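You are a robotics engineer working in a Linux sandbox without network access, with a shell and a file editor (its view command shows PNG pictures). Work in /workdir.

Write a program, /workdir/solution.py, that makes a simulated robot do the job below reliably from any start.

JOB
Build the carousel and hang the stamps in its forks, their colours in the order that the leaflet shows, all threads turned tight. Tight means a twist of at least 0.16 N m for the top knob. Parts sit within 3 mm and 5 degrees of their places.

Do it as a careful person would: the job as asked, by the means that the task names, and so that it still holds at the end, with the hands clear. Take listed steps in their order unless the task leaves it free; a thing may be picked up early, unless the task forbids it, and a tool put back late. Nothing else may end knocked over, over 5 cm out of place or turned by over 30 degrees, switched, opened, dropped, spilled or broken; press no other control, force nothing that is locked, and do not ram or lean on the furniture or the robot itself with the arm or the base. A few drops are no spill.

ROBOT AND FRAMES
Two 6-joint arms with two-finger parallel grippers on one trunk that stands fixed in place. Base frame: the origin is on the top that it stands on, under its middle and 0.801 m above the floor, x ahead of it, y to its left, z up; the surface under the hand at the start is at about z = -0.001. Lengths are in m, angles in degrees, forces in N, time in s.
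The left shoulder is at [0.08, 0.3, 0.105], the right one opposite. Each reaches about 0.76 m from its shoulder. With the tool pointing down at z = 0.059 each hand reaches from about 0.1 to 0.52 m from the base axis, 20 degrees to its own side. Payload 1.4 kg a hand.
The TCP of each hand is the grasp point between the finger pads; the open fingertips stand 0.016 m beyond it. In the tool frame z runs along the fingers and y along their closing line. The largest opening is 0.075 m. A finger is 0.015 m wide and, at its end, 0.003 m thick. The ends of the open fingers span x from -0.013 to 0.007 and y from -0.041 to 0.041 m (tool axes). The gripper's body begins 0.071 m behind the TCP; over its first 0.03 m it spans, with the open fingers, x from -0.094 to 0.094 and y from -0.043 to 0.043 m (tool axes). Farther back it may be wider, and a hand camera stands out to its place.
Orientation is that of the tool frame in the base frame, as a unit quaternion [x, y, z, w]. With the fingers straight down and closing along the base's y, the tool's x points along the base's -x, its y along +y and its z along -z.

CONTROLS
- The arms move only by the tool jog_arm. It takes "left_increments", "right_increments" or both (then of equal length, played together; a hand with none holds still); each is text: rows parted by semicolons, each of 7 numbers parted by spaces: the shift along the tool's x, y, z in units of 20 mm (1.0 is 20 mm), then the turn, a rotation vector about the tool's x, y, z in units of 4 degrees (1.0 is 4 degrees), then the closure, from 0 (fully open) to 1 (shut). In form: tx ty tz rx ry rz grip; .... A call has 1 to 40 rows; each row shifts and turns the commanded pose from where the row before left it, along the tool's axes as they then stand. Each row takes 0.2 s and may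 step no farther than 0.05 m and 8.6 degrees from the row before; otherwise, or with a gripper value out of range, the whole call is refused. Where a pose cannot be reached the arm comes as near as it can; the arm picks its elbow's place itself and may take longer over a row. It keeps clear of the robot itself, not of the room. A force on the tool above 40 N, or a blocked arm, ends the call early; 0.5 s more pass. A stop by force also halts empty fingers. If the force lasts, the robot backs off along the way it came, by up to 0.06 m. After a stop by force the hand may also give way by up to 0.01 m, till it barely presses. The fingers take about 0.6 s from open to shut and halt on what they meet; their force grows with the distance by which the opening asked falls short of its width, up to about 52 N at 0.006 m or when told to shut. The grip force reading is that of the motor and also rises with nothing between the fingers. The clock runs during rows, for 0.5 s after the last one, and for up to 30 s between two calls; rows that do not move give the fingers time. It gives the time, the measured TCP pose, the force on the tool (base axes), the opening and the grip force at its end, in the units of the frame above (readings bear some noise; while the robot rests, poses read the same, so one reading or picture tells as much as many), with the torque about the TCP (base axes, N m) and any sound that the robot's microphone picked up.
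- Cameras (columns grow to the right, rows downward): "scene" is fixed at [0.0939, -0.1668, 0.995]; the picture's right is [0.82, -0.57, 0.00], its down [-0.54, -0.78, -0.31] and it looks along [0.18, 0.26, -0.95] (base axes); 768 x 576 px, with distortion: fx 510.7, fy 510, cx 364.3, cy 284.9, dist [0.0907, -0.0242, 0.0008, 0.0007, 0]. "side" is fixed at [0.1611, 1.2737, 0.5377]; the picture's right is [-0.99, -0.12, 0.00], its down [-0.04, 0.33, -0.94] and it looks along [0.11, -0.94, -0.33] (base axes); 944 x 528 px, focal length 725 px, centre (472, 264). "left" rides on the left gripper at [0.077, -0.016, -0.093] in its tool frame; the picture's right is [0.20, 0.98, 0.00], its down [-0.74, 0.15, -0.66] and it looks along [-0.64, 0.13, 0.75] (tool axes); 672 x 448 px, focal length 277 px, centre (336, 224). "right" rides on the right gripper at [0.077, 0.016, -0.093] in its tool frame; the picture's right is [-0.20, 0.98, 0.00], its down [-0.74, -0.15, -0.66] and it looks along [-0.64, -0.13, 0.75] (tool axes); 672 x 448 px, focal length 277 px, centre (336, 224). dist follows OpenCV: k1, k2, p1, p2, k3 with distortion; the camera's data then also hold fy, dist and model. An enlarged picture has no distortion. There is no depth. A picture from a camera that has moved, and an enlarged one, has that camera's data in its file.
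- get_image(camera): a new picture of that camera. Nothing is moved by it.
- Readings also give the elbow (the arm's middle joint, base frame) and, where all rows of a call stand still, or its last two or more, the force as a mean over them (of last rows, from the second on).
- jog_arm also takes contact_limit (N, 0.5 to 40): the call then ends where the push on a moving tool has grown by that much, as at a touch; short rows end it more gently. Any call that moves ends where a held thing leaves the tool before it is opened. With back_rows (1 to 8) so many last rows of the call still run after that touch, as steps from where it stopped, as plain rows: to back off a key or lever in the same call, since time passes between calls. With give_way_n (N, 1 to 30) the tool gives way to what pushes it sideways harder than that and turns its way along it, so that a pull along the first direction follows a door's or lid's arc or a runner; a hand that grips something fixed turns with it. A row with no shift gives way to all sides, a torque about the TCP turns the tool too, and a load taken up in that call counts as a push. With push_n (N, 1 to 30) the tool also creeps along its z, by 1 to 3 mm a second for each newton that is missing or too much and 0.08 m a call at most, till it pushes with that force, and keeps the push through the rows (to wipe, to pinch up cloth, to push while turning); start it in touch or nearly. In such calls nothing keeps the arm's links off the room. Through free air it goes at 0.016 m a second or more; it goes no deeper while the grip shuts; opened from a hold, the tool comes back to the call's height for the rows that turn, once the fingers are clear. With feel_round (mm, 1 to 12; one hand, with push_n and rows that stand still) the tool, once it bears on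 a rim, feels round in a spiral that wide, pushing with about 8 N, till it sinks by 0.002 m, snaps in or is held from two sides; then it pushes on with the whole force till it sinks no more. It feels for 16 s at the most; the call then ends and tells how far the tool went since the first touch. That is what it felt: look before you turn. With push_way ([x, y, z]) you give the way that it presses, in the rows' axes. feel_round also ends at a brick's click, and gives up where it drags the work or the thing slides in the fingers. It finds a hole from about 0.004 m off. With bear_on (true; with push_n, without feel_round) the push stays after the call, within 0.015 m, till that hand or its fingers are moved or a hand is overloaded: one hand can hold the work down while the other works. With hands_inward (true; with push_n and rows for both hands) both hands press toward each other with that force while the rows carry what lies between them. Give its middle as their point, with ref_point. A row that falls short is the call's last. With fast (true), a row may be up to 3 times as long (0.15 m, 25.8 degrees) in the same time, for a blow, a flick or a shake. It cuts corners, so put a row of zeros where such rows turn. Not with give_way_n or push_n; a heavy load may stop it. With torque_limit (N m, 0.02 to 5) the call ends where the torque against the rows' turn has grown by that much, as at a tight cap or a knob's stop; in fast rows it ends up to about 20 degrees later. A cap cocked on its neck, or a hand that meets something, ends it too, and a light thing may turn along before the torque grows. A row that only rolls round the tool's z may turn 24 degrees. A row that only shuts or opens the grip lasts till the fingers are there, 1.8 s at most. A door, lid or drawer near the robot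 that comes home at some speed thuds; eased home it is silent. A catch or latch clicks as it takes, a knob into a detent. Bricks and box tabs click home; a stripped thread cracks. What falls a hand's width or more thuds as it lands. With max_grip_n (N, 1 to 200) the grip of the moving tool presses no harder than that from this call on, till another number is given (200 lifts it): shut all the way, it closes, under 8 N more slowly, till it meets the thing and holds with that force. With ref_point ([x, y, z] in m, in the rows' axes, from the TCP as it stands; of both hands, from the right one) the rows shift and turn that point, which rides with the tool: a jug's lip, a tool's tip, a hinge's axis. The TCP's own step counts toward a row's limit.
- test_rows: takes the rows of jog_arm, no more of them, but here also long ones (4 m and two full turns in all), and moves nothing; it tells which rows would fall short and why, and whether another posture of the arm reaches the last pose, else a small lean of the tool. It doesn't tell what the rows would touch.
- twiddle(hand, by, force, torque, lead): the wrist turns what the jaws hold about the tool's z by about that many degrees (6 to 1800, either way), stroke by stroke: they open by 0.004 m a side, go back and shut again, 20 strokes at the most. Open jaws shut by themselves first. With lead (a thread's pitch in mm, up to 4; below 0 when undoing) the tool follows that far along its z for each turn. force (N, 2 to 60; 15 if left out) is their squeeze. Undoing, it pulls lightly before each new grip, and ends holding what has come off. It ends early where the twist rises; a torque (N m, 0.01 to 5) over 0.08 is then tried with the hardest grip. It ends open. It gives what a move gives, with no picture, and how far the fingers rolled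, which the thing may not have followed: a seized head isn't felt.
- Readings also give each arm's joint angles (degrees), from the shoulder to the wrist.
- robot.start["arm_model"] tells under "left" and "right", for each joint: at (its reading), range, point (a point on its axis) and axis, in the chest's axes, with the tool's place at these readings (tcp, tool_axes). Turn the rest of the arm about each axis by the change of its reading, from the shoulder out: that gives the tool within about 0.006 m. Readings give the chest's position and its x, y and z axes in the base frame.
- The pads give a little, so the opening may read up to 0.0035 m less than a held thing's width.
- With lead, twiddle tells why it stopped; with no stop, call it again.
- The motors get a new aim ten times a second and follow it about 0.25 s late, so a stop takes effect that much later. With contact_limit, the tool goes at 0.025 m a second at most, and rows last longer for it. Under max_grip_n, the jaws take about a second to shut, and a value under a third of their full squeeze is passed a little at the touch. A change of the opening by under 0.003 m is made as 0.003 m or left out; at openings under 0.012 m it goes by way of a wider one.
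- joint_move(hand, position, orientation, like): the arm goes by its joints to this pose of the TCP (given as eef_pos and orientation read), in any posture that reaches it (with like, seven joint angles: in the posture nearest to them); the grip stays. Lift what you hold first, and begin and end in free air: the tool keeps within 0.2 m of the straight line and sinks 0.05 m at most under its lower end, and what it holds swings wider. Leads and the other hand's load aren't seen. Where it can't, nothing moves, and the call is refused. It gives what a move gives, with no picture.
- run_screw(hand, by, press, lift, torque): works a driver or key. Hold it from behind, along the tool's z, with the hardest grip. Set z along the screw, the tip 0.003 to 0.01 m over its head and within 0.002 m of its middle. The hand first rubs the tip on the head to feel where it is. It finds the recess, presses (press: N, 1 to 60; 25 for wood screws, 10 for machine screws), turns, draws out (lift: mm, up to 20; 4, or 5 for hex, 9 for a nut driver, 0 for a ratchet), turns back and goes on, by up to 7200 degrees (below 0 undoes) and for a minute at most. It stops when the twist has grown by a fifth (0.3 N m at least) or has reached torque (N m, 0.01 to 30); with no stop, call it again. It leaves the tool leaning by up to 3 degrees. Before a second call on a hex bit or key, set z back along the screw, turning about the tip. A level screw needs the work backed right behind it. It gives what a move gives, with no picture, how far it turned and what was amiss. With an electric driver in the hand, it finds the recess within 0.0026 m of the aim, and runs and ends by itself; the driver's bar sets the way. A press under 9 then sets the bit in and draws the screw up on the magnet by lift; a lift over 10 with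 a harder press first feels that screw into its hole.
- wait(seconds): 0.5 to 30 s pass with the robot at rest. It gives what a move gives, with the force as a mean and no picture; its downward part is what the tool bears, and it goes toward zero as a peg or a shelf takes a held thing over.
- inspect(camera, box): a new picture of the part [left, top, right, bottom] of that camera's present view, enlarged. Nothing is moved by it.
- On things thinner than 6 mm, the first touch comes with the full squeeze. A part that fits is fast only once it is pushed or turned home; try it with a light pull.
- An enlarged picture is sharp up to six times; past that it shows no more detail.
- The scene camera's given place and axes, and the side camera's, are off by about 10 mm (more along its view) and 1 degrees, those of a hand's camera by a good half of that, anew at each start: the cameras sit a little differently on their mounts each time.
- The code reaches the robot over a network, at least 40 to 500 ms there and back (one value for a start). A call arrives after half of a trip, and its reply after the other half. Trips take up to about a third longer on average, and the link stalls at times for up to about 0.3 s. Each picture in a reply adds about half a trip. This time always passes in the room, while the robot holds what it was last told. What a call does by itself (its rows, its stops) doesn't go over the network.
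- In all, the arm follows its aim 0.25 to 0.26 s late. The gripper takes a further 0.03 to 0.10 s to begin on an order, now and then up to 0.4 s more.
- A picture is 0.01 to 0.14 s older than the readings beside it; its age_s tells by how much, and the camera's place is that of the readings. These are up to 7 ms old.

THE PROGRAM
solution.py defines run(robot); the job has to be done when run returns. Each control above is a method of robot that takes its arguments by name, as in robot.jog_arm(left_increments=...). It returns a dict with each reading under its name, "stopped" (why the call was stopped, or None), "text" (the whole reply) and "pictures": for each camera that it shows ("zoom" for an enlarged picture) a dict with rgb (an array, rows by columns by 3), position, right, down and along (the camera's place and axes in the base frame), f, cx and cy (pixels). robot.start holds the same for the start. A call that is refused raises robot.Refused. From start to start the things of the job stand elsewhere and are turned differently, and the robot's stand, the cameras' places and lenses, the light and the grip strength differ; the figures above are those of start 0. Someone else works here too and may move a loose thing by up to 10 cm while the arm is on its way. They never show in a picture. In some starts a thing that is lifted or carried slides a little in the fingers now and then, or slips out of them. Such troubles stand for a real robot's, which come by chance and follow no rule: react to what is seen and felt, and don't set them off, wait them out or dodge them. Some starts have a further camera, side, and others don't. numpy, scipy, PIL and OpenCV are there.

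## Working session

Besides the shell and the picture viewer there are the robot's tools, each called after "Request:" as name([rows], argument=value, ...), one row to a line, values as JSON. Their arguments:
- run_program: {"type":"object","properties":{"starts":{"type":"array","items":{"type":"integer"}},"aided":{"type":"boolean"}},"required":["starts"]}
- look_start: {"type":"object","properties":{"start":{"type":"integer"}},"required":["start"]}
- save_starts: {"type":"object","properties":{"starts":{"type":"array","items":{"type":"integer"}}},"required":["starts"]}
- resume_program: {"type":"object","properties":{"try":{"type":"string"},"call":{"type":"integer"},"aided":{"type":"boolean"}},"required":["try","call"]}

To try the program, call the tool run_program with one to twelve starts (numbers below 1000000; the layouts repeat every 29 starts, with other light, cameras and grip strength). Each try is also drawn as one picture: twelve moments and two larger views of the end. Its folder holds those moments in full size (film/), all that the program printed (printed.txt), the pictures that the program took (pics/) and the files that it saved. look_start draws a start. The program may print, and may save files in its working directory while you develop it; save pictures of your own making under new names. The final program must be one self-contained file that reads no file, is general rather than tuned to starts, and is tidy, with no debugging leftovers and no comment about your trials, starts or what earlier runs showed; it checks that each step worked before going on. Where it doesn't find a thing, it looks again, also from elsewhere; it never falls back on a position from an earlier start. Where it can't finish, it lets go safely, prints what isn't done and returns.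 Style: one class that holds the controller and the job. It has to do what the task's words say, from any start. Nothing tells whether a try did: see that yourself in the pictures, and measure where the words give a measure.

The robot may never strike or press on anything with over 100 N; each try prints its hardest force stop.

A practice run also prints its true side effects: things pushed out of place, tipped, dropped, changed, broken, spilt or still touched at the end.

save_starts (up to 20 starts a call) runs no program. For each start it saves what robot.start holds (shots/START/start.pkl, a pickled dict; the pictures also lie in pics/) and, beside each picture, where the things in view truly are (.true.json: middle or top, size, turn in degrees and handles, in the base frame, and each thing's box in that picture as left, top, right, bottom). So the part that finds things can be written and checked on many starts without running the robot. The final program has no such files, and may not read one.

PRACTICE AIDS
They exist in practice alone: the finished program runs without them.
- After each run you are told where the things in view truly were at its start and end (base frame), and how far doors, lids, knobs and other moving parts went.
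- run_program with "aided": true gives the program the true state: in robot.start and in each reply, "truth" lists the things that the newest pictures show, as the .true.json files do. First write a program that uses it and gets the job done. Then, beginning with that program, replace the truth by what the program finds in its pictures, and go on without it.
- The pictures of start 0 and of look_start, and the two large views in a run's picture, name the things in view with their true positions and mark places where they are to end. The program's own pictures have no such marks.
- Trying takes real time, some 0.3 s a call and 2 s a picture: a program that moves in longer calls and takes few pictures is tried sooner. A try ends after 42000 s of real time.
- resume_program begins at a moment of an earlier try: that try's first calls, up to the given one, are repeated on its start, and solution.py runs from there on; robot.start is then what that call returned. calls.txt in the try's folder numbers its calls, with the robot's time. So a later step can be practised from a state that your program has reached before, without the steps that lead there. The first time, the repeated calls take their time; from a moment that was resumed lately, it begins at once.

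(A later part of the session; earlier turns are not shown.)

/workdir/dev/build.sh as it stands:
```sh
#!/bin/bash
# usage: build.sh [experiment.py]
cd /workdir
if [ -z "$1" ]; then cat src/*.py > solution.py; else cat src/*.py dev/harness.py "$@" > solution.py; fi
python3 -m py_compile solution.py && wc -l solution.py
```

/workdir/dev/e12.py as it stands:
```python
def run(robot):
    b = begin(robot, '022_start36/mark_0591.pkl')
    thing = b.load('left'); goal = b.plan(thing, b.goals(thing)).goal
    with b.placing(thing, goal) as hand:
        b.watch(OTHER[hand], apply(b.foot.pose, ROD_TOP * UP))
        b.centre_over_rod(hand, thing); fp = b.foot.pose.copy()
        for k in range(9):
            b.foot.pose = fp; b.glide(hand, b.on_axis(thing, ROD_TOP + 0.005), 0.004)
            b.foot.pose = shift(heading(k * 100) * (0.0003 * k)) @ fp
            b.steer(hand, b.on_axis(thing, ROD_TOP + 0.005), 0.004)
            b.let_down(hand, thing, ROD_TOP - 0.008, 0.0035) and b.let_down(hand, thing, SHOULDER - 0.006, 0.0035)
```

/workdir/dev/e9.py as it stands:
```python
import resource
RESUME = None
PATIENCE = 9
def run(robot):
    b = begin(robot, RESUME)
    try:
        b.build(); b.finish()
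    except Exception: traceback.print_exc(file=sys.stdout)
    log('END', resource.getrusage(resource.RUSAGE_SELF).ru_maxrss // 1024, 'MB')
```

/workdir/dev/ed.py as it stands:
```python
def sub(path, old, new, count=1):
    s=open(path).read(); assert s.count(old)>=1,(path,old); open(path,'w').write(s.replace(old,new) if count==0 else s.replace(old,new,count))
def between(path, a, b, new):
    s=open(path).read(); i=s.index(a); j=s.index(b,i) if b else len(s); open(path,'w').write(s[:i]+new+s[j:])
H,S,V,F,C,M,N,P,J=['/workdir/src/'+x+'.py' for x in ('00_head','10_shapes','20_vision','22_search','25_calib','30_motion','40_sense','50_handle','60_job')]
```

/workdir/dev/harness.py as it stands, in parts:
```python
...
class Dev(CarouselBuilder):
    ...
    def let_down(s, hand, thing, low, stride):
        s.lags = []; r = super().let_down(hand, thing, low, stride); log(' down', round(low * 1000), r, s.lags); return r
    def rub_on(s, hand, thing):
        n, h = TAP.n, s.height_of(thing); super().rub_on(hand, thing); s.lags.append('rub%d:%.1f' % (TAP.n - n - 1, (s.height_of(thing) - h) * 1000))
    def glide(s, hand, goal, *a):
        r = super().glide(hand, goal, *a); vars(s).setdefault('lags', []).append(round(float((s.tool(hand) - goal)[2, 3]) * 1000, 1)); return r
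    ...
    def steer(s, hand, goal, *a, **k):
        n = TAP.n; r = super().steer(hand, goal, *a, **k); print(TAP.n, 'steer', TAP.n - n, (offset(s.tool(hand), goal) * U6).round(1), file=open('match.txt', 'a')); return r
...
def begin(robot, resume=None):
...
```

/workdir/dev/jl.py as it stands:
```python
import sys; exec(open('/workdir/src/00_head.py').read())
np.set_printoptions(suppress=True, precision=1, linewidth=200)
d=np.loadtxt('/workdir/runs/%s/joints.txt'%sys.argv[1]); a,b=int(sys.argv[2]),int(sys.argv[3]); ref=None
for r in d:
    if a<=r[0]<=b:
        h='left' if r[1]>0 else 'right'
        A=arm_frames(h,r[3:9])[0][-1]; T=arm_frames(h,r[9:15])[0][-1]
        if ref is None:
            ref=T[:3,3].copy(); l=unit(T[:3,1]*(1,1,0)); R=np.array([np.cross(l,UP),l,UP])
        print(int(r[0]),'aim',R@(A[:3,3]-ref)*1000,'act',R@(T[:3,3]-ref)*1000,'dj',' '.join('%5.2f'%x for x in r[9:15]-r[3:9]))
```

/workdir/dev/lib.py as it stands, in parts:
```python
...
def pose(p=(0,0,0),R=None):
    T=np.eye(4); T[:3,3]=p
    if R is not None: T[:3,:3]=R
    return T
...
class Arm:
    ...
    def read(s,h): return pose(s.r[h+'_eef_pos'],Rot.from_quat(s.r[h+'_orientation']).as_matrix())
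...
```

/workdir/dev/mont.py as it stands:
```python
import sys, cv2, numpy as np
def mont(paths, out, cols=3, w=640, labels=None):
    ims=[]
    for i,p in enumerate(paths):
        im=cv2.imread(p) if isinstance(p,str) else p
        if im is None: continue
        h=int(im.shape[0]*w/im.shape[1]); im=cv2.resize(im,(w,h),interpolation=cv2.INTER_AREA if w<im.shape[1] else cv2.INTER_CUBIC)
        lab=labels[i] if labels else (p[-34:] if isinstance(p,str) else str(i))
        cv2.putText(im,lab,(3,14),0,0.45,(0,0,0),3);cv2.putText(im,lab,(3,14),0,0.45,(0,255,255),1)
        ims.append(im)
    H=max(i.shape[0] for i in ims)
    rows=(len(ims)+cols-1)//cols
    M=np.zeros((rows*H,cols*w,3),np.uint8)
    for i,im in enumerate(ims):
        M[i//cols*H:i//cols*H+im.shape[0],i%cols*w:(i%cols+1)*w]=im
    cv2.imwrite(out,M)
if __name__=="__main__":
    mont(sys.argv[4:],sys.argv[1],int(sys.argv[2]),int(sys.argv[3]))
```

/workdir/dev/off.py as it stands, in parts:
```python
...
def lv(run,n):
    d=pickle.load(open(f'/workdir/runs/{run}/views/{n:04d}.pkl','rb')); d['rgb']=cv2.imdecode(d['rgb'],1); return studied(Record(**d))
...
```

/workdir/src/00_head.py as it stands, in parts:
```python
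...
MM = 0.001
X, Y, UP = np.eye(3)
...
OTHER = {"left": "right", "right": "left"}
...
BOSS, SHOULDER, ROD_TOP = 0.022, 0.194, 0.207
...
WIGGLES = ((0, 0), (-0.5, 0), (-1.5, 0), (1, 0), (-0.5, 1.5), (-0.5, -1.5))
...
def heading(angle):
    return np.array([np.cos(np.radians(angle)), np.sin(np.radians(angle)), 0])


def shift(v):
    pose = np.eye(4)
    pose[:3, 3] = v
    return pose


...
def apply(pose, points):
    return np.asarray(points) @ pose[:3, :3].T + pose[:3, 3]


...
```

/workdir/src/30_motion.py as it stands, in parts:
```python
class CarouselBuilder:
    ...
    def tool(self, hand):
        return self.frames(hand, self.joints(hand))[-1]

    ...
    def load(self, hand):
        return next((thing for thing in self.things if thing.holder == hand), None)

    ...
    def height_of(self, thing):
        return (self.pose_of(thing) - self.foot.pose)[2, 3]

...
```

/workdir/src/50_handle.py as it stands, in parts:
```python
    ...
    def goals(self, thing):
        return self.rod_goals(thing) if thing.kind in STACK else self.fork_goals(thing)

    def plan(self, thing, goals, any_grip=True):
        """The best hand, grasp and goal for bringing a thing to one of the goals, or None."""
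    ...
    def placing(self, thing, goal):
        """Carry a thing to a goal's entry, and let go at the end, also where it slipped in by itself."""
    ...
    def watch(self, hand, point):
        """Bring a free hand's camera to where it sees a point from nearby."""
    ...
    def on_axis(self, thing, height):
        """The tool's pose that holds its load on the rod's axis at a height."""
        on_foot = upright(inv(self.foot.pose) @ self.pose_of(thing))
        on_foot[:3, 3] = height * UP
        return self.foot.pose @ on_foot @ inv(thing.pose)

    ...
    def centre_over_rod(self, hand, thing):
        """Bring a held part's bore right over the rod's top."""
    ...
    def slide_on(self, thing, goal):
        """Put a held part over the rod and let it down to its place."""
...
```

```bash
cd /workdir && cat > /tmp/e.py <<'E'
exec(open('/workdir/dev/ed.py').read())
between(P,'    def rub_on(','    def slide_on(','''    def let_down(self, hand, thing, low, stride):
        """Lower a part along the rod. Where it catches, lift it and try a little to one side."""
        high, left = self.height_of(thing), self.tool(hand)[:3, 1]
        for ahead, aside in WIGGLES:
            wiggle = shift((aside * left + ahead * np.cross(left, UP)) * MM)
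            for height in np.linspace(high, low, int(abs(high - low) / stride) + 2):
                went = self.glide(hand, wiggle @ self.on_axis(thing, height), stride / 2)
                if not went or self.height_of(thing) > height + 0.0025 + stride / 6:
                    high = self.height_of(thing) + 0.005
                    break
            else:
                return True
        return False

''')
between(H,'WIGGLES =','RAISED,','''WIGGLES = ((-0.5, 0), (-1.5, 0), (0.5, 0), (-0.7, 1), (-0.7, -1), (-2.5, 0), (-1.8, 1.2), (-1.8, -1.2),
           (0.6, 1.2), (0.6, -1.2), (1.5, 0))
''')
E
python3 /tmp/e.py; sed -i '/def rub_on/,+1d' dev/harness.py; dev/build.sh dev/e12.py
```

```text
2354 solution.py
```

Request:
resume_program(try="022_start36", call=591)

```text
start 36: the program ran to its end; ended at 539 s after 150 calls; force stops 0; side effects: none; picture: runs/027_start36/film.png
truly, at the start (base frame, m): carousel foot middle [0.278, 0.178, 0.102], turned -7.0 degrees; spacer tube middle [0.113, 0.065, 0.033], turned 104.0 degrees; large wheel middle [0.31, -0.031, 0.016], turned -8.0 degrees; office stamp middle [0.305, 0.362, 0.041], turned 98.0 degrees; office stamp middle [0.324, 0.434, 0.041], turned -96.0 degrees; office stamp middle [0.281, 0.517, 0.041], turned -94.0 degrees; office stamp middle [0.233, 0.531, 0.041], turned -94.0 degrees; office stamp middle [0.221, 0.387, 0.041], turned 110.0 degrees; office stamp middle [0.168, 0.558, 0.033], turned 62.0 degrees; spacer tube middle [0.158, -0.199, 0.041], turned -95.0 degrees; small wheel middle [0.286, -0.208, 0.016], turned -97.0 degrees; office stamp middle [0.349, 0.512, 0.041], turned -94.0 degrees; office stamp middle [0.208, 0.449, 0.041], turned -94.0 degrees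; office stamp middle [0.406, 0.295, 0.011], turned -89.0 degrees; office stamp middle [0.276, 0.445, 0.041], turned -94.0 degrees; top knob middle [0.13, 0.189, 0.016], turned 174.0 degrees
truly, at the end (base frame, m): carousel foot middle [0.278, 0.178, 0.102], turned -7.0 degrees; spacer tube middle [0.279, 0.178, 0.055], turned 84.0 degrees; large wheel middle [0.278, 0.178, 0.098], turned -2.0 degrees; office stamp middle [0.305, 0.362, 0.041], turned 98.0 degrees; office stamp middle [0.324, 0.434, 0.041], turned -96.0 degrees; office stamp middle [0.281, 0.517, 0.041], turned -94.0 degrees; office stamp middle [0.233, 0.531, 0.041], turned -94.0 degrees; office stamp middle [0.221, 0.387, 0.041], turned 110.0 degrees; office stamp middle [0.168, 0.558, 0.033], turned 62.0 degrees; spacer tube middle [0.157, -0.199, 0.041], turned -95.0 degrees; small wheel middle [0.286, -0.208, 0.016], turned -97.0 degrees; office stamp middle [0.349, 0.512, 0.041], turned -94.0 degrees; office stamp middle [0.208, 0.449, 0.041], turned -94.0 degrees; office stamp middle [0.4, 0.099, 0.033], turned -62.0 degrees; office stamp middle [0.276, 0.445, 0.041], turned -94.0 degrees; top knob middle [0.13, 0.189, 0.016], turned 174.0 degrees
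```

```bash
cd /workdir && d=$(ls -d runs/* | tail -1); grep -h " down 188\| down 199" $d/log.txt | sed 's/\[[0-9]* t[0-9]* c[0-9]*\] *//' | awk '{printf "%s%s:%d  ", $2, substr($3,1,1), NF-3}'; tail -3 $d/log.txt | cut -c1-200
```

```text
199T:5  188T:5  199T:5  188T:5  199T:5  188T:5  199T:5  188T:4  199T:5  188T:4  199T:5  188T:5  199T:5  188T:4  199T:5  188T:8  199T:21  188T:5  [734 t531 c4]  down 199 True [-0.0, 0.4, 0.3, 3.1, -0.6, 0.5, 1.0, 3.7, -0.5, 0.2, 1.3, 3.8, -0.6, -0.0, 0.8, 3.8, -0.9, 0.1, 0.8, -0.2, 0.1]
[739 t535 c4]  down 188 True [-0.9, 0.3, 0.7, -0.2, -1.0]
[740 t536 c4] SOUND heard thud
```

```bash
cd /workdir && cat > dev/e12.py <<'E'
def run(robot):
    b = begin(robot, '022_start40/mark_0323.pkl')
    thing = b.load('left') or b.load('right'); goal = b.plan(thing, b.goals(thing)).goal
    with b.placing(thing, goal) as hand:
        b.watch(OTHER[hand], apply(b.foot.pose, ROD_TOP * UP))
        b.centre_over_rod(hand, thing); fp = b.foot.pose.copy()
        for k in range(14):
            b.foot.pose = fp; b.glide(hand, b.on_axis(thing, ROD_TOP + 0.005), 0.004)
            b.foot.pose = shift(heading(k * 100) * (0.00015 * k)) @ fp
            b.steer(hand, b.on_axis(thing, ROD_TOP + 0.005), 0.004)
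            b.let_down(hand, thing, ROD_TOP - 0.008, 0.0035) and b.let_down(hand, thing, SHOULDER - 0.006, 0.0035)
        b.let_down(hand, thing, (goal.pose - fp)[2, 3], 0.015)
E
dev/build.sh dev/e12.py
```

```text
2355 solution.py
```

Request:
resume_program(try="022_start40", call=323)

```text
start 40: the program ran to its end; ended at 573 s after 260 calls; force stops 0; side effects: none; picture: runs/028_start40/film.png
truly, at the start (base frame, m): carousel foot middle [0.268, 0.127, 0.1], turned 68.0 degrees; spacer tube middle [0.144, -0.203, 0.03], turned -125.0 degrees; large wheel middle [0.286, -0.066, 0.013], turned -90.0 degrees; office stamp middle [0.255, 0.336, 0.038], turned -90.0 degrees; office stamp middle [0.33, 0.43, 0.038], turned -33.0 degrees; office stamp middle [0.237, 0.476, 0.038], turned 67.0 degrees; office stamp middle [0.312, 0.355, 0.038], turned -167.0 degrees; office stamp middle [0.198, 0.358, 0.038], turned 175.0 degrees; office stamp middle [0.255, 0.264, 0.038], turned -90.0 degrees; spacer tube middle [0.227, -0.205, 0.038], turned -113.0 degrees; small wheel middle [0.316, -0.223, 0.013], turned -90.0 degrees; office stamp middle [0.323, 0.48, 0.038], turned -90.0 degrees; office stamp middle [0.211, 0.426, 0.038], turned -171.0 degrees; office stamp middle [0.187, 0.263, 0.038], turned -90.0 degrees; office stamp middle [0.247, 0.385, 0.038], turned 2.0 degrees; top knob middle [0.127, 0.216, 0.013], turned -139.0 degrees
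truly, at the end (base frame, m): carousel foot middle [0.268, 0.126, 0.1], turned 68.0 degrees; spacer tube middle [0.268, 0.126, 0.052], turned -66.0 degrees; large wheel middle [0.268, 0.126, 0.095], turned -65.0 degrees; office stamp middle [0.255, 0.336, 0.038], turned -90.0 degrees; office stamp middle [0.33, 0.43, 0.038], turned -33.0 degrees; office stamp middle [0.237, 0.476, 0.038], turned 67.0 degrees; office stamp middle [0.312, 0.355, 0.038], turned -167.0 degrees; office stamp middle [0.198, 0.358, 0.038], turned 175.0 degrees; office stamp middle [0.255, 0.264, 0.038], turned -90.0 degrees; spacer tube middle [0.227, -0.204, 0.038], turned -113.0 degrees; small wheel middle [0.316, -0.223, 0.013], turned -90.0 degrees; office stamp middle [0.323, 0.48, 0.038], turned -90.0 degrees; office stamp middle [0.211, 0.426, 0.038], turned -171.0 degrees; office stamp middle [0.187, 0.263, 0.038], turned -90.0 degrees; office stamp middle [0.247, 0.385, 0.038], turned 2.0 degrees; top knob middle [0.201, -0.425, 0.018], turned 7.0 degrees
```

```bash
cd /workdir && d=$(ls -d runs/* | tail -1); grep -h " down 188\| down 199" $d/log.txt | sed 's/\[[0-9]* t[0-9]* c[0-9]*\] *//' | awk '{printf "%s%s:%d  ", $2, substr($3,1,1), NF-3}'; tail -3 $d/log.txt | cut -c1-200
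```

```text
199T:5  188T:5  199T:5  188T:5  199T:5  188T:5  199T:5  188T:5  199T:5  188T:5  199T:5  188T:5  199T:5  188T:4  199T:5  188T:9  199T:5  188T:5  199T:5  188T:5  199T:5  188T:4  199T:21  188T:32  199T:5  188T:5  199T:9  188T:9  [566 t554 c5]  down 199 True [0.1, -0.5, 0.5, 3.0, 5.0, -0.6, 0.5, 1.4, 0.8]
[575 t563 c5]  down 188 True [-0.2, -0.5, 0.2, 2.6, 4.0, -0.8, 0.1, 0.7, -0.4]
[581 t569 c5]  down 128 True [-0.2, -0.9, -1.0, -0.6, -0.6, -0.5]
```

```bash
cd /workdir && cp -r src dev/src_028 && dev/build.sh dev/e9.py && du -sh runs && df -h . | tail -1
```

```text
2352 solution.py
9.3G	runs
/dev/vda        252G   11G   71G  14% /
```

Request:
run_program(starts=[29,30,32,42,43])

```text
start 29: the program ran to its end; ended at 1555 s after 1007 calls; force stops 0; side effects: none; picture: runs/029_start29/film.png
truly, at the start (base frame, m): carousel foot middle [0.381, 0.091, 0.103], turned 78.0 degrees; spacer tube middle [0.21, -0.082, 0.042], turned -9.0 degrees; large wheel middle [0.338, -0.091, 0.017], turned -101.0 degrees; office stamp middle [0.386, 0.31, 0.042], turned -101.0 degrees; office stamp middle [0.455, 0.359, 0.042], turned 15.0 degrees; office stamp middle [0.413, 0.451, 0.042], turned -101.0 degrees; office stamp middle [0.372, 0.477, 0.042], turned 75.0 degrees; office stamp middle [0.338, 0.337, 0.042], turned 78.0 degrees; office stamp middle [0.372, 0.239, 0.042], turned -101.0 degrees; spacer tube middle [0.229, -0.22, 0.042], turned -63.0 degrees; small wheel middle [0.337, -0.251, 0.017], turned -101.0 degrees; office stamp middle [0.404, 0.384, 0.042], turned -59.0 degrees; office stamp middle [0.333, 0.393, 0.042], turned -101.0 degrees; office stamp middle [0.435, 0.223, 0.042], turned -4.0 degrees; office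 stamp middle [0.443, 0.311, 0.042], turned -128.0 degrees; top knob middle [0.231, 0.126, 0.016], turned 153.0 degrees
truly, at the end (base frame, m): carousel foot middle [0.388, 0.101, 0.103], turned 37.0 degrees; spacer tube middle [0.388, 0.101, 0.056], turned -16.0 degrees; large wheel middle [0.387, 0.101, 0.099], turned 44.0 degrees; office stamp middle [0.455, 0.079, 0.079], turned 73.0 degrees; office stamp middle [0.439, 0.15, 0.079], turned -46.0 degrees; office stamp middle [0.37, 0.169, 0.079], turned -166.0 degrees; office stamp middle [0.319, 0.12, 0.079], turned 74.0 degrees; office stamp middle [0.336, 0.051, 0.079], turned 133.0 degrees; office stamp middle [0.403, 0.031, 0.079], turned 13.0 degrees; spacer tube middle [0.388, 0.101, 0.142], turned -69.0 degrees; small wheel middle [0.388, 0.101, 0.185], turned 86.0 degrees; office stamp middle [0.429, 0.1, 0.165], turned 90.0 degrees; office stamp middle [0.39, 0.144, 0.165], turned 179.0 degrees; office stamp middle [0.347, 0.105, 0.165], turned 88.0 degrees; office stamp middle [0.386, 0.061, 0.165], turned -2.0 degrees; top knob middle [0.388, 0.101, 0.211], turned 89.0 degrees

start 30: the program ran to its end; ended at 651 s after 919 calls; force stops 0; side effects: none; picture: runs/029_start30/film.png
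truly, at the start (base frame, m): carousel foot middle [0.384, 0.1, 0.097], turned 168.0 degrees; spacer tube middle [0.169, -0.141, 0.028], turned 38.0 degrees; large wheel middle [0.339, -0.07, 0.011], turned -100.0 degrees; office stamp middle [0.382, 0.331, 0.036], turned -100.0 degrees; office stamp middle [0.454, 0.364, 0.036], turned -34.0 degrees; office stamp middle [0.408, 0.472, 0.036], turned -100.0 degrees; office stamp middle [0.329, 0.468, 0.036], turned -173.0 degrees; office stamp middle [0.315, 0.343, 0.036], turned -100.0 degrees; office stamp middle [0.369, 0.26, 0.036], turned -100.0 degrees; spacer tube middle [0.261, -0.187, 0.036], turned -132.0 degrees; small wheel middle [0.34, -0.23, 0.011], turned -100.0 degrees; office stamp middle [0.478, 0.433, 0.036], turned -170.0 degrees; office stamp middle [0.344, 0.413, 0.036], turned 87.0 degrees; office stamp middle [0.436, 0.215, 0.036], turned 153.0 degrees; office stamp middle [0.425, 0.418, 0.036], turned -118.0 degrees; top knob middle [0.245, 0.138, 0.011], turned -160.0 degrees
truly, at the end (base frame, m): carousel foot middle [0.383, 0.1, 0.097], turned 168.0 degrees; spacer tube middle [0.383, 0.101, 0.05], turned 87.0 degrees; large wheel middle [0.342, -0.073, 0.026], turned -92.0 degrees; office stamp middle [0.382, 0.331, 0.036], turned -100.0 degrees; office stamp middle [0.454, 0.364, 0.036], turned -34.0 degrees; office stamp middle [0.408, 0.472, 0.036], turned -100.0 degrees; office stamp middle [0.329, 0.468, 0.036], turned -173.0 degrees; office stamp middle [0.315, 0.343, 0.036], turned -100.0 degrees; office stamp middle [0.369, 0.26, 0.036], turned -100.0 degrees; spacer tube middle [0.261, -0.187, 0.036], turned -132.0 degrees; small wheel middle [0.34, -0.23, 0.011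], turned -100.0 degrees; office stamp middle [0.478, 0.433, 0.036], turned -170.0 degrees; office stamp middle [0.344, 0.413, 0.036], turned 87.0 degrees; office stamp middle [0.436, 0.215, 0.036], turned 153.0 degrees; office stamp middle [0.425, 0.418, 0.036], turned -118.0 degrees; top knob middle [0.245, 0.138, 0.011], turned -160.0 degrees

start 32: the program ran to its end; ended at 1962 s after 1344 calls; force stops 0; side effects: none; picture: runs/029_start32/film.png
truly, at the start (base frame, m): carousel foot middle [0.325, 0.157, 0.102], turned 77.0 degrees; spacer tube middle [0.22, -0.147, 0.033], turned -100.0 degrees; large wheel middle [0.35, -0.036, 0.016], turned -85.0 degrees; office stamp middle [0.234, 0.358, 0.041], turned 167.0 degrees; office stamp middle [0.346, 0.439, 0.041], turned -85.0 degrees; office stamp middle [0.275, 0.483, 0.041], turned -53.0 degrees; office stamp middle [0.204, 0.499, 0.041], turned -85.0 degrees; office stamp middle [0.343, 0.369, 0.041], turned 137.0 degrees; office stamp middle [0.291, 0.29, 0.041], turned -85.0 degrees; spacer tube middle [0.245, -0.206, 0.041], turned -151.0 degrees; small wheel middle [0.385, -0.21, 0.016], turned -155.0 degrees; office stamp middle [0.339, 0.511, 0.041], turned -85.0 degrees; office stamp middle [0.21, 0.427, 0.041], turned -85.0 degrees; office stamp middle [0.223, 0.284, 0.041], turned -85.0 degrees; office stamp middle [0.278, 0.433, 0.041], turned -85.0 degrees; top knob middle [0.182, 0.15, 0.016], turned -113.0 degrees
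truly, at the end (base frame, m): carousel foot middle [0.329, 0.157, 0.102], turned 29.0 degrees; spacer tube middle [0.328, 0.158, 0.141], turned -98.0 degrees; large wheel middle [0.329, 0.157, 0.098], turned 77.0 degrees; office stamp middle [0.276, 0.207, 0.078], turned 47.0 degrees; office stamp middle [0.261, 0.135, 0.078], turned -72.0 degrees; office stamp middle [0.314, 0.088, 0.078], turned -12.0 degrees; office stamp middle [0.381, 0.109, 0.078], turned 47.0 degrees; office stamp middle [0.397, 0.179, 0.078], turned -72.0 degrees; office stamp middle [0.345, 0.227, 0.078], turned 168.0 degrees; spacer tube middle [0.329, 0.157, 0.055], turned -153.0 degrees; small wheel middle [0.329, 0.158, 0.184], turned 119.0 degrees; office stamp middle [0.366, 0.179, 0.164], turned 120.0 degrees; office stamp middle [0.308, 0.195, 0.164], turned -151.0 degrees; office stamp middle [0.294, 0.138, 0.164], turned -60.0 degrees; office stamp middle [0.35, 0.123, 0.164], turned 30.0 degrees; top knob middle [0.329, 0.157, 0.21], turned 176.0 degrees

start 42: the program ran to its end; ended at 1869 s after 1299 calls; force stops 0; side effects: none; picture: runs/029_start42/film.png
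truly, at the start (base frame, m): carousel foot middle [0.306, 0.224, 0.101], turned -85.0 degrees; spacer tube middle [0.171, 0.083, 0.032], turned 139.0 degrees; large wheel middle [0.338, 0.038, 0.015], turned -80.0 degrees; office stamp middle [0.263, 0.431, 0.04], turned -52.0 degrees; office stamp middle [0.295, 0.514, 0.04], turned -80.0 degrees; office stamp middle [0.215, 0.573, 0.04], turned -80.0 degrees; office stamp middle [0.165, 0.542, 0.04], turned 1.0 degrees; office stamp middle [0.174, 0.419, 0.04], turned -80.0 degrees; office stamp middle [0.346, 0.344, 0.04], turned -128.0 degrees; spacer tube middle [0.248, -0.14, 0.04], turned -66.0 degrees; small wheel middle [0.395, -0.112, 0.015], turned -80.0 degrees; office stamp middle [0.282, 0.585, 0.04], turned -80.0 degrees; office stamp middle [0.161, 0.49, 0.04], turned -80.0 degrees; office stamp middle [0.216, 0.349, 0.04], turned -87.0 degrees; office stamp middle [0.244, 0.498, 0.04], turned -154.0 degrees; top knob middle [0.184, 0.013, 0.014], turned 166.0 degrees
truly, at the end (base frame, m): carousel foot middle [0.311, 0.231, 0.101], turned -157.0 degrees; spacer tube middle [0.312, 0.231, 0.14], turned 156.0 degrees; large wheel middle [0.312, 0.231, 0.097], turned 61.0 degrees; office stamp middle [0.346, 0.293, 0.077], turned 151.0 degrees; office stamp middle [0.275, 0.292, 0.077], turned -149.0 degrees; office stamp middle [0.241, 0.229, 0.077], turned -89.0 degrees; office stamp middle [0.278, 0.169, 0.077], turned -28.0 degrees; office stamp middle [0.348, 0.17, 0.077], turned 31.0 degrees; office stamp middle [0.383, 0.233, 0.077], turned 91.0 degrees; spacer tube middle [0.311, 0.231, 0.054], turned -51.0 degrees; small wheel middle [0.311, 0.231, 0.183], turned -14.0 degrees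; office stamp middle [0.302, 0.191, 0.163], turned -14.0 degrees; office stamp middle [0.351, 0.221, 0.163], turned 75.0 degrees; office stamp middle [0.32, 0.27, 0.163], turned 167.0 degrees; office stamp middle [0.272, 0.24, 0.163], turned -104.0 degrees; top knob middle [0.311, 0.231, 0.209], turned 124.0 degrees

start 43: the program ran to its end; ended at 1520 s after 1421 calls; force stops 0; side effects: none; picture: runs/029_start43/film.png
truly, at the start (base frame, m): carousel foot middle [0.305, 0.135, 0.099], turned -76.0 degrees; spacer tube middle [0.119, -0.012, 0.03], turned 45.0 degrees; large wheel middle [0.28, -0.058, 0.013], turned -93.0 degrees; office stamp middle [0.209, 0.346, 0.038], turned 127.0 degrees; office stamp middle [0.341, 0.413, 0.038], turned -93.0 degrees; office stamp middle [0.295, 0.507, 0.038], turned -130.0 degrees; office stamp middle [0.209, 0.492, 0.038], turned -93.0 degrees; office stamp middle [0.328, 0.343, 0.038], turned 0.0 degrees; office stamp middle [0.266, 0.273, 0.038], turned -93.0 degrees; spacer tube middle [0.155, -0.205, 0.038], turned -114.0 degrees; small wheel middle [0.303, -0.216, 0.013], turned -93.0 degrees; office stamp middle [0.345, 0.485, 0.038], turned -93.0 degrees; office stamp middle [0.205, 0.42, 0.038], turned -93.0 degrees; office stamp middle [0.198, 0.276, 0.038], turned -93.0 degrees; office stamp middle [0.273, 0.417, 0.038], turned -93.0 degrees; top knob middle [0.155, -0.092, 0.02], turned -13.0 degrees
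truly, at the end (base frame, m): carousel foot middle [0.299, 0.119, 0.099], turned -137.0 degrees; spacer tube middle [0.299, 0.119, 0.052], turned -17.0 degrees; large wheel middle [0.299, 0.119, 0.095], turned 56.0 degrees; office stamp middle [0.228, 0.123, 0.075], turned 86.0 degrees; office stamp middle [0.26, 0.06, 0.075], turned -34.0 degrees; office stamp middle [0.33, 0.055, 0.075], turned 26.0 degrees; office stamp middle [0.37, 0.114, 0.075], turned 87.0 degrees; office stamp middle [0.339, 0.178, 0.075], turned 146.0 degrees; office stamp middle [0.269, 0.183, 0.075], turned -154.0 degrees; spacer tube middle [0.299, 0.119, 0.138], turned -123.0 degrees; small wheel middle [0.299, 0.119, 0.181], turned -9.0 degrees; office stamp middle [0.339, 0.112, 0.161], turned 81.0 degrees; office stamp middle [0.306, 0.162, 0.161], turned 169.0 degrees; office stamp middle [0.26, 0.125, 0.161], turned -99.0 degrees; office stamp middle [0.292, 0.079, 0.161], turned -12.0 degrees; top knob middle [0.299, 0.119, 0.207], turned -113.0 degrees
```

```bash
cd /workdir && dev/S 029
```

```text
== runs/029_start29
  tub:r3 lar:l4 blu:l2 bla:l2 gre:l5 red:l6 ~90blu:l9 yel:l3 ~60yel:l8 ora:l4 tub:l1 sma:r2 kno:l1 whi:l2 pin:l7 ~-60whi:l8 pur:l2 ~-90pur:l10 tea:l4 (shows red stamp None [0.64]) (shows black stamp None [0.77]) 
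  <996> The carousel is built and filled.
   END n1007 t1554 c141 494 MB
== runs/029_start30
  tub:l4 lar:l4 stop@252(stopped in row 4 (left hand): the held thing left the tool; the commanded pose is ) 
  <252> Looking again: the large wheel slipped out of the fingers.
   unfound(large wheel) lar:l5 
  <292> Looking again: the large wheel is not where it was.
   unfound(large wheel) unfound(large wheel) unfound(large wheel) unfound(large wheel) unfound(large wheel) unfound(large wheel) unfound(large wheel) unfound(large wheel) unfound(large wheel) unfound(large wheel) 
  <388> Looking again: a large wheel is nowhere to be seen.
   unfound(large wheel) unfound(large wheel) unfound(large wheel) unfound(large wheel) unfound(large wheel) unfound(large wheel) unfound(large wheel) unfound(large wheel) unfound(large wheel) unfound(large wheel) 
  <492> Looking again: a large wheel is nowhere to be seen.
   unfound(large wheel) unfound(large wheel) unfound(large wheel) unfound(large wheel) unfound(large wheel) unfound(large wheel) unfound(large wheel) unfound(large wheel) unfound(large wheel) unfound(large wheel) 
  <596> Looking again: a large wheel is nowhere to be seen.
   unfound(large wheel) unfound(large wheel) unfound(large wheel) unfound(large wheel) unfound(large wheel) unfound(large wheel) unfound(large wheel) unfound(large wheel) unfound(large wheel) unfound(large wheel) 
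  <700> Looking again: a large wheel is nowhere to be seen.
   unfound(large wheel) unfound(large wheel) unfound(large wheel) unfound(large wheel) unfound(large wheel) unfound(large wheel) unfound(large wheel) unfound(large wheel) unfound(large wheel) unfound(large wheel) 
  <805> Looking again: a large wheel is nowhere to be seen.
   unfound(large wheel) unfound(large wheel) unfound(large wheel) unfound(large wheel) unfound(large wheel) unfound(large wheel) unfound(large wheel) unfound(large wheel) unfound(large wheel) unfound(large wheel) 
  <909> Looking again: a large wheel is nowhere to be seen.
  <909> Not done: a large wheel is not fitted; a large stamp is not fitted; a large stamp is not fitted; a large stamp is not fitted; a large stamp is not fit
   END n919 t651 c112 499 MB
== runs/029_start32
  tub:l4 lar:l4 yel:l2 gre:l3 ora:l5 blu:l6 ~-90gre:l9 bla:l4 ~-90bla:l10 red:l3 tub:l0 sma:l3 
  <643> Looking again: the hand met something on its way to the small wheel.
   sma:l5 
  <701> Looking again: the hand met something on its way to the small wheel.
   sma:l6 kno:l2 whi:l2 ~60whi:l9 pin:l2 ~-90whi:l12 pur:l5 ~-90pur:l12 tea:r9 
  <1333> The carousel is built and filled.
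   END n1344 t1962 c160 503 MB
== runs/029_start42
  tub:l4 lar:l4 gre:l2 blu:l3 ~60gre:l7 yel:l3 ~60yel:l8 ora:l3 ~60ora:l8 red:l3 bla:l9 tub:l1 
  <607> Looking again: the hand met something on its way to the tube.
   stop@612(short : row 2 (row 2: the arm would meet the robot's body; short by 0.006 m and 0.) tub:l2 sma:l1 kno:l1 whi:l2 ~-60whi:l15 pur:l3 ~60pur:l13 ~60whi:l9 pin:l8 ~60pin:l10 tea:l9 
  <1290> The carousel is built and filled.
   END n1299 t1869 c156 483 MB
== runs/029_start43
  tub:l3 lar:l4 ora:l2 yel:l4 red:l7 ~-90yel:l8 gre:l3 blu:l6 ~-90blu:l9 bla:l3 tub:l0 sma:r2 
  <657> Looking again: the small wheel did not go over the rod.
   kno:l2 pin:l2 whi:l5 ~-90pin:l22 pur:l6 ~-90whi:l23 ~-60pin:r11 
  <1242> Looking again: the right arm cannot reach.
   (shows green stamp None [0.56]) (shows blue stamp None [0.55]) unfound(pink stamp) pin:r2 
  <1310> Looking again: the pink stamp is not seen at the small wheel.
   (shows green stamp None [0.71]) (shows blue stamp None [0.65]) pin:r4 tea:r9 (shows blue stamp None [0.0]) 
  <1408> The carousel is built and filled.
   END n1421 t1520 c188 499 MB
```

```bash
cd /workdir && dev/R 029_start30 235 300; grep "^25[0-4] " runs/029_start30/replies.txt | cut -c1-420; ls runs/029_start30/ov | tail -5; ls runs/029_start30/views | sed -n '/026[5-9]\|027\|028\|029/p' | tr '\n' ' '; cat dev/off.py
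```

```text
[236 t223 c32] onrod [0.65]
[237 t224 c33] PICK large wheel left cost 3.7 grip 14/16 pick -70/42 place -32/42 [332. -63. 27.] [378. 103. 120.] 0
[243 t236 c33] see large wheel [0.82] [0.8 -3.3 0.4 -0.4 0.1 -0.2]
[245 t239 c34] see large wheel [0.83] [0.6 0.1 -0.3 0. -0.1 0.1]
[249 t244 c35] see large wheel [0.79] [0.5 0.3 -0.2 0.1 -0. 7.7]
[252 t249 c35] STOPPED stopped in row 4 (left hand): the held thing left the tool; the commanded pose is now the measured one
Looking again: the large wheel slipped out of the fingers.
[278 t257 c40] find large wheel False False
[288 t267 c43] PICK large wheel left cost 4.9 grip 14/16 pick -70/42 place 20/43 [334. -64. 157.] [378. 104. 120.] 0
[292 t277 c44] see large wheel [0.14] [0. 0. 0. 0. 0. 0.]
Looking again: the large wheel is not where it was.
250 wait {'seconds': 0.5} time_s: 246.6 | left_eef_pos: [0.3344, -0.0695, 0.0656] | left_orientation: [0.528, 0.769, -0.215, 0.289] | left_contact_force: [0.1, -0.2, -4.5] | left_mean force: [-0.03, 0.05, -4.13] | left_torque: [-0.02, 0.01, -0.05] | left_width: 0.0216 | left_grasp_force: 53.2 | left_joint angles: [49.5, 17.6, 0.0, 105.1, 17.1, 75.6, -14.2] | left_elbow: [0.1249, 0.2239, 0.357] | right_eef_pos: [-0.24
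251 test_rows every row is in reach
252 jog_arm {'left_increments': 13} time_s: 248.8 | left_eef_pos: [0.337, -0.0701, 0.1601] | left_orientation: [0.527, 0.77, -0.215, 0.29] | left_contact_force: [0.2, -0.5, -0.3] | left_torque: [-0.02, -0.02, -0.01] | left_width: 0.0 | left_grasp_force: 40.5 | left_joint angles: [49.4, 14.9, 0.0, 86.7, 38.1, 75.6, -14.2] | left_elbow: [0.117, 0.233, 0.3602] | right_eef_pos: [-0.2411, -0.633, 0.2198] | right_orientati
253 jog_arm {'left_increments': 1} time_s: 249.8 | left_eef_pos: [0.3371, -0.0701, 0.1601] | left_orientation: [0.527, 0.77, -0.215, 0.29] | left_contact_force: [0.8, 0.0, -0.8] | left_mean force: [0.19, -0.18, -0.09] | left_torque: [0.0, -0.01, 0.03] | left_width: 0.0329 | left_grasp_force: 0.1 | left_joint angles: [49.3, 15.0, 0.0, 86.7, 38.1, 75.6, -14.2] | left_elbow: [0.117, 0.233, 0.3602] | right_eef_pos: [-0.2
254 test_rows every row is in reach
0400_scene_carousel.jpg
0504_scene_carousel.jpg
0608_scene_carousel.jpg
0713_scene_carousel.jpg
0817_scene_carousel.jpg
0028.pkl 0265.pkl 0266.pkl 0267.pkl 0268.pkl 0269.pkl 0270.pkl 0271.pkl 0272.pkl 0273.pkl 0274.pkl 0275.pkl 0276.pkl 0277.pkl 0278.pkl 0279.pkl 0280.pkl 0281.pkl 0292.pkl 0295.pkl 0296.pkl 0297.pkl 0298.pkl 0299.pkl import sys,pickle,time,glob,os
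os.environ['OPENBLAS_NUM_THREADS']='1'
sys.path.insert(0,'/workdir/dev')
for _f in sorted(glob.glob('/workdir/src/*.py')): pass
exec(compile(''.join(open(_f).read() for _f in sorted(glob.glob('/workdir/src/*.py'))),'src','exec'))
from mont import mont
np.set_printoptions(suppress=True,precision=2,linewidth=170)
def draw(view,kind,pose,screens=(),im=None,col=(0,255,0),above=-1,count=400):
    if im is None: im=(255*(view.rgb[...,::-1]/255.)**0.75).astype('u1').copy()
    p,px,n=outline(view,kind,pose,screens,count,above)
    for u in px: cv2.circle(im,tuple(np.round((u-0.5)*16).astype(int)),10,col,-1,cv2.LINE_AA,4)
    return im
def crop(im,px,pad=20,asp=1.0):
    lo=px.min(0)-pad;hi=px.max(0)+pad;c=(lo+hi)/2;h=max((hi-lo)[1],(hi-lo)[0]/asp)
    return cv2.getRectSubPix(im,(int(h*asp),int(h)),(float(c[0]),float(c[1])))
def readpose(r,h):
    T=shift(r[h+'_eef_pos']);T[:3,:3]=Rotation.from_quat(r[h+'_orientation']).as_matrix(); return T
def kind_of_truth(t):
    return {'carousel foot':'foot','spacer tube':'tube','top knob':'knob','large wheel':'large wheel','small wheel':'small wheel'}.get(t['name']) or (('large stamp' if sorted(t['size'])[1]>0.034 else 'small stamp') if t['name']=='office stamp' else None)
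def truth_pose(t): return shift([*t['centre'][:2],t['foot_top_z'][0]])@turn(UP,t['yaw'])
def lv(run,n):
    d=pickle.load(open(f'/workdir/runs/{run}/views/{n:04d}.pkl','rb')); d['rgb']=cv2.imdecode(d['rgb'],1); return studied(Record(**d))
U6=np.array([1000,1000,1000,1,1,1])
class _R:
    class Refused(Exception): pass
def load_mark(run,n,cls=None):
    state,start,_=pickle.load(open(f'/workdir/runs/{run}/mark_{n:04d}.pkl','rb'))
    b=object.__new__(cls or CarouselBuilder); b.robot=_R(); b.robot.start=start; vars(b).update(state)
    for t in b.things: vars(t).setdefault('moves',0); vars(t).setdefault('grip',GRIPS.get(t.kind))
    b.fixtures=refix(b.fixtures)
    for h,a in b.arms.items(): vars(a).setdefault('setbacks',[]); vars(a).setdefault('errand',parked(h))
    b.notes=[]; b.dist=0; return b
import re
def at(run,mark,n):
    b=load_mark(run,mark); 
    for l in open(f'runs/{run}/replies.txt'):
        if int(l.split()[0])>n: break
        if 'left_eef_pos' in l: last=l
    for h in SIDE:
        for k in ('_eef_pos','_orientation','_width'): b.reply[h+k]=eval(re.search(h+k+r': (\[.*?\]|[\d.]+)',last)[1])
    return b

from scipy.spatial import HalfspaceIntersection
from scipy.optimize import linprog
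def corners(pl):
    r=linprog([0,0,0,-1],A_ub=np.c_[pl[:,:3],np.ones(len(pl))],b_ub=-pl[:,3],bounds=[(None,None)]*4); return HalfspaceIntersection(pl,r.x[:3]).intersections
def refix(fx):
    if len(fx)!=10: return fx
    pl=fx[5]; c=corners(pl); ax=-pl[pl[:,0].argmin(),:3]; ay=np.cross(UP,ax); o=c[(c@(ax+ay+UP)).argmin()]+0.02*ax+0.125*ay
    D=shift(o+0.125*UP); D[:3,:3]=np.c_[-ay,UP,-ax]; return robot_fixtures()+desk_fixtures(D)
```

```bash
cd /workdir && python3 - <<'E'
exec(open('dev/off.py').read())
ims=[]
for n in (276,277,278,279):
    v=lv('029_start30',n); print(n,v.aim.round(3),v.radius); cv2.imwrite(f'/tmp/v{n}.png',v.rgb[...,::-1])
E
python3 dev/mont.py /tmp/m.png 2 600 /tmp/v276.png /tmp/v277.png /tmp/v278.png /tmp/v279.png; ls runs/029_start30/film
```

```text
276 [0.42 0.42 0.04] 0.0823018464888709
277 [ 0.34 -0.07  0.01] 0.1340723933101609
278 [ 0.34 -0.07  0.01] 0.1340723933101609
279 [ 0.34 -0.23  0.01] 0.10364206041741712
00_0s.png
01_27s.png
02_49s.png
03_86s.png
04_114s.png
05_154s.png
06_194s.png
07_247s.png
08_307s.png
09_431s.png
10_532s.png
11_651s.png
```

View /tmp/m.png

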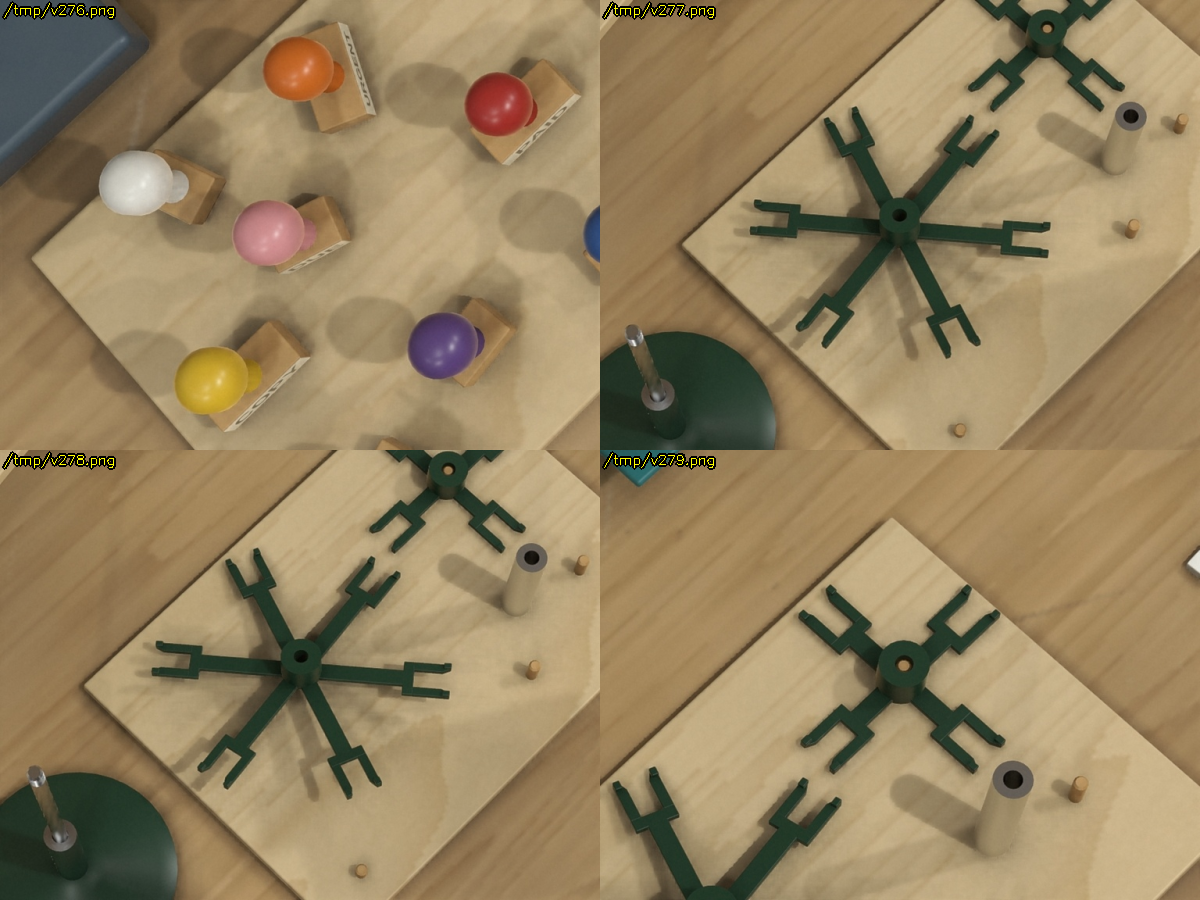

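```bash
cd /workdir && dev/R 029_start32 625 705; grep "^6[34][0-9] \|^69[0-9] \|^70[01] " runs/029_start32/match.txt | grep steer; python3 dev/jl.py 029_start32 636 644; echo; dev/R 029_start42 590 615;  python3 dev/jl.py 029_start42 600 612; grep "^60[3-9] \|^61[0-2] " runs/029_start42/replies.txt | cut -c1-200
```

```text
[631 t875 c75] down 109 True [1.0, 0.6, 1.3, 1.4, 1.1, 1.2, 0.4]
[634 t879 c75] onrod [0.81]
[635 t881 c75] PICK small wheel left cost 3.3 grip 14/16 pick -40/42 place -49/42 [369. -209. 25.] [315. 155. 176.] 0
[641 t898 c76] see small wheel [0.71] [1. -0.7 3.3 -0.5 -0.1 0.3]
[643 t901 c76] see small wheel [0.73] [-0.7 0.1 0.6 0.2 0.1 -0.1]
Looking again: the hand met something on its way to the small wheel.
[653 t924 c78] turn large wheel 0
[692 t944 c84] PICK small wheel left cost 4.6 grip 14/16 pick -40/42 place -50/42 [380. -219. 25.] [315. 155. 177.] 0
[697 t969 c85] see small wheel [0.72] [1.5 -0.1 4.2 -0.2 0. 0.4]
[701 t975 c86] see small wheel [0.73] [0.7 0.4 0.8 -0.3 -0. -0.1]
Looking again: the hand met something on its way to the small wheel.
642 steer 1 [ 0.6  0.2 -1.7 -0.2  0.1  0.1]
647 steer 4 [-2.   2.3 -5.8  0.7  0.7 -0.1]
700 steer 3 [ 0.5  0.4 -0.2  0.2  0.2  0.2]
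636 aim [ 0.5 -0.9  0.6] act [0. 0. 0.] dj  0.13 -0.02  0.06  0.08  0.03  0.15
638 aim [-809.1   94.3  -20. ] act [-809.7   91.3  -22.4] dj  0.28  0.06  0.41 -0.17 -0.21  0.25
640 aim [-138.9 -218.8 -123.9] act [-139.5 -221.9 -118.4] dj -0.06  0.28 -1.31  0.22  0.04 -0.63
642 aim [-140.  -219.6 -180.6] act [-140.5 -219.2 -178.9] dj  0.12  0.07 -0.58  0.64  0.17 -0.12
644 aim [-143.6 -234.8 -197.8] act [-144.4 -237.1 -190.4] dj  0.16 -0.52 -0.12 -0.44  0.77 -0.03

[602 t793 c74] PICK tube left cost 1.3 grip 57/16 pick -50/50 place -12/50 [167. 83. 65.] [305. 226. 108.] 0
[605 t806 c74] see tube [0.87] [-0.3 0.9 -4.7 -0.4 0.2 0.3]
[607 t810 c74] see tube [0.7] [1.2 -0.6 1.3 0.1 0.1 -0.1]
Looking again: the hand met something on its way to the tube.
[612 t817 c74] STOPPED short : row 2 (row 2: the arm would meet the robot's body; short by 0.006 m and 0.0 degrees)
604 aim [ 0.8 -0.2  0.6] act [0. 0. 0.] dj  0.27  0.11 -0.08  0.35  0.32  0.10
606 aim [ -0.3  -0.5 -64.1] act [ -0.5   0.2 -63.3] dj -0.00  0.19 -0.38  0.48  0.21  0.09
608 aim [ 19.   -0.5 -78.1] act [ 16.8  -3.2 -77.4] dj  0.04 -0.08 -0.58  1.20 -1.10  0.09
609 aim [ 19.   -0.5 -78.1] act [ 16.8  -3.2 -78.8] dj -0.05  0.26 -0.53  1.07 -1.21  0.16
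610 aim [ 19.   -0.5 -78.1] act [ 16.5  -3.1 -78.7] dj -0.33 -0.32 -0.15  0.81 -1.68 -0.04
611 aim [ 19.   -0.5 -78.1] act [ 16.   -4.2 -79.4] dj  0.53  0.20 -0.36  1.01 -0.84  0.01
612 aim [ 16.2  -2.7 -75.1] act [ 16.2  -2.7 -75.1] dj  0.00  0.00  0.00  0.00  0.00  0.00
603 test_rows every row is in reach
604 jog_arm {'left_increments': 24} time_s: 806.2 | left_eef_pos: [0.1565, 0.0961, 0.145] | left_orientation: [0.373, 0.823, -0.184, 0.388] | left_contact_force: [-1.0, 1.7, -3.3] | left_torque: [-0.0
606 jog_arm {'left_increments': 9} time_s: 809.7 | left_eef_pos: [0.1563, 0.0966, 0.0817] | left_orientation: [0.371, 0.823, -0.184, 0.388] | left_contact_force: [-2.8, 0.3, 2.9] | left_torque: [0.04,
608 jog_arm {'left_increments': 4} time_s: 812.2 | left_eef_pos: [0.1651, 0.0813, 0.0676] | left_orientation: [0.377, 0.823, -0.19, 0.38] | left_contact_force: [-2.2, -0.1, 13.7] | left_torque: [1.49,
609 jog_arm {'left_increments': 1} time_s: 813.4 | left_eef_pos: [0.1651, 0.0813, 0.0662] | left_orientation: [0.377, 0.824, -0.189, 0.378] | left_contact_force: [-1.0, 2.8, 12.9] | left_torque: [1.56
610 jog_arm {'left_increments': 1} time_s: 814.6 | left_eef_pos: [0.165, 0.0816, 0.0663] | left_orientation: [0.377, 0.823, -0.193, 0.379] | left_contact_force: [-1.2, 1.6, 23.5] | left_torque: [2.75,
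611 jog_arm {'left_increments': 1} time_s: 815.7 | left_eef_pos: [0.1638, 0.0812, 0.0656] | left_orientation: [0.381, 0.822, -0.188, 0.379] | left_contact_force: [-0.7, 6.7, 24.2] | left_torque: [2.77
612 jog_arm {'left_increments': 4} time_s: 817.1 | left_eef_pos: [0.1651, 0.0821, 0.0699] | left_orientation: [0.375, 0.82, -0.192, 0.387] | left_contact_force: [1.0, -0.3, 13.7] | left_torque: [1.56,
```

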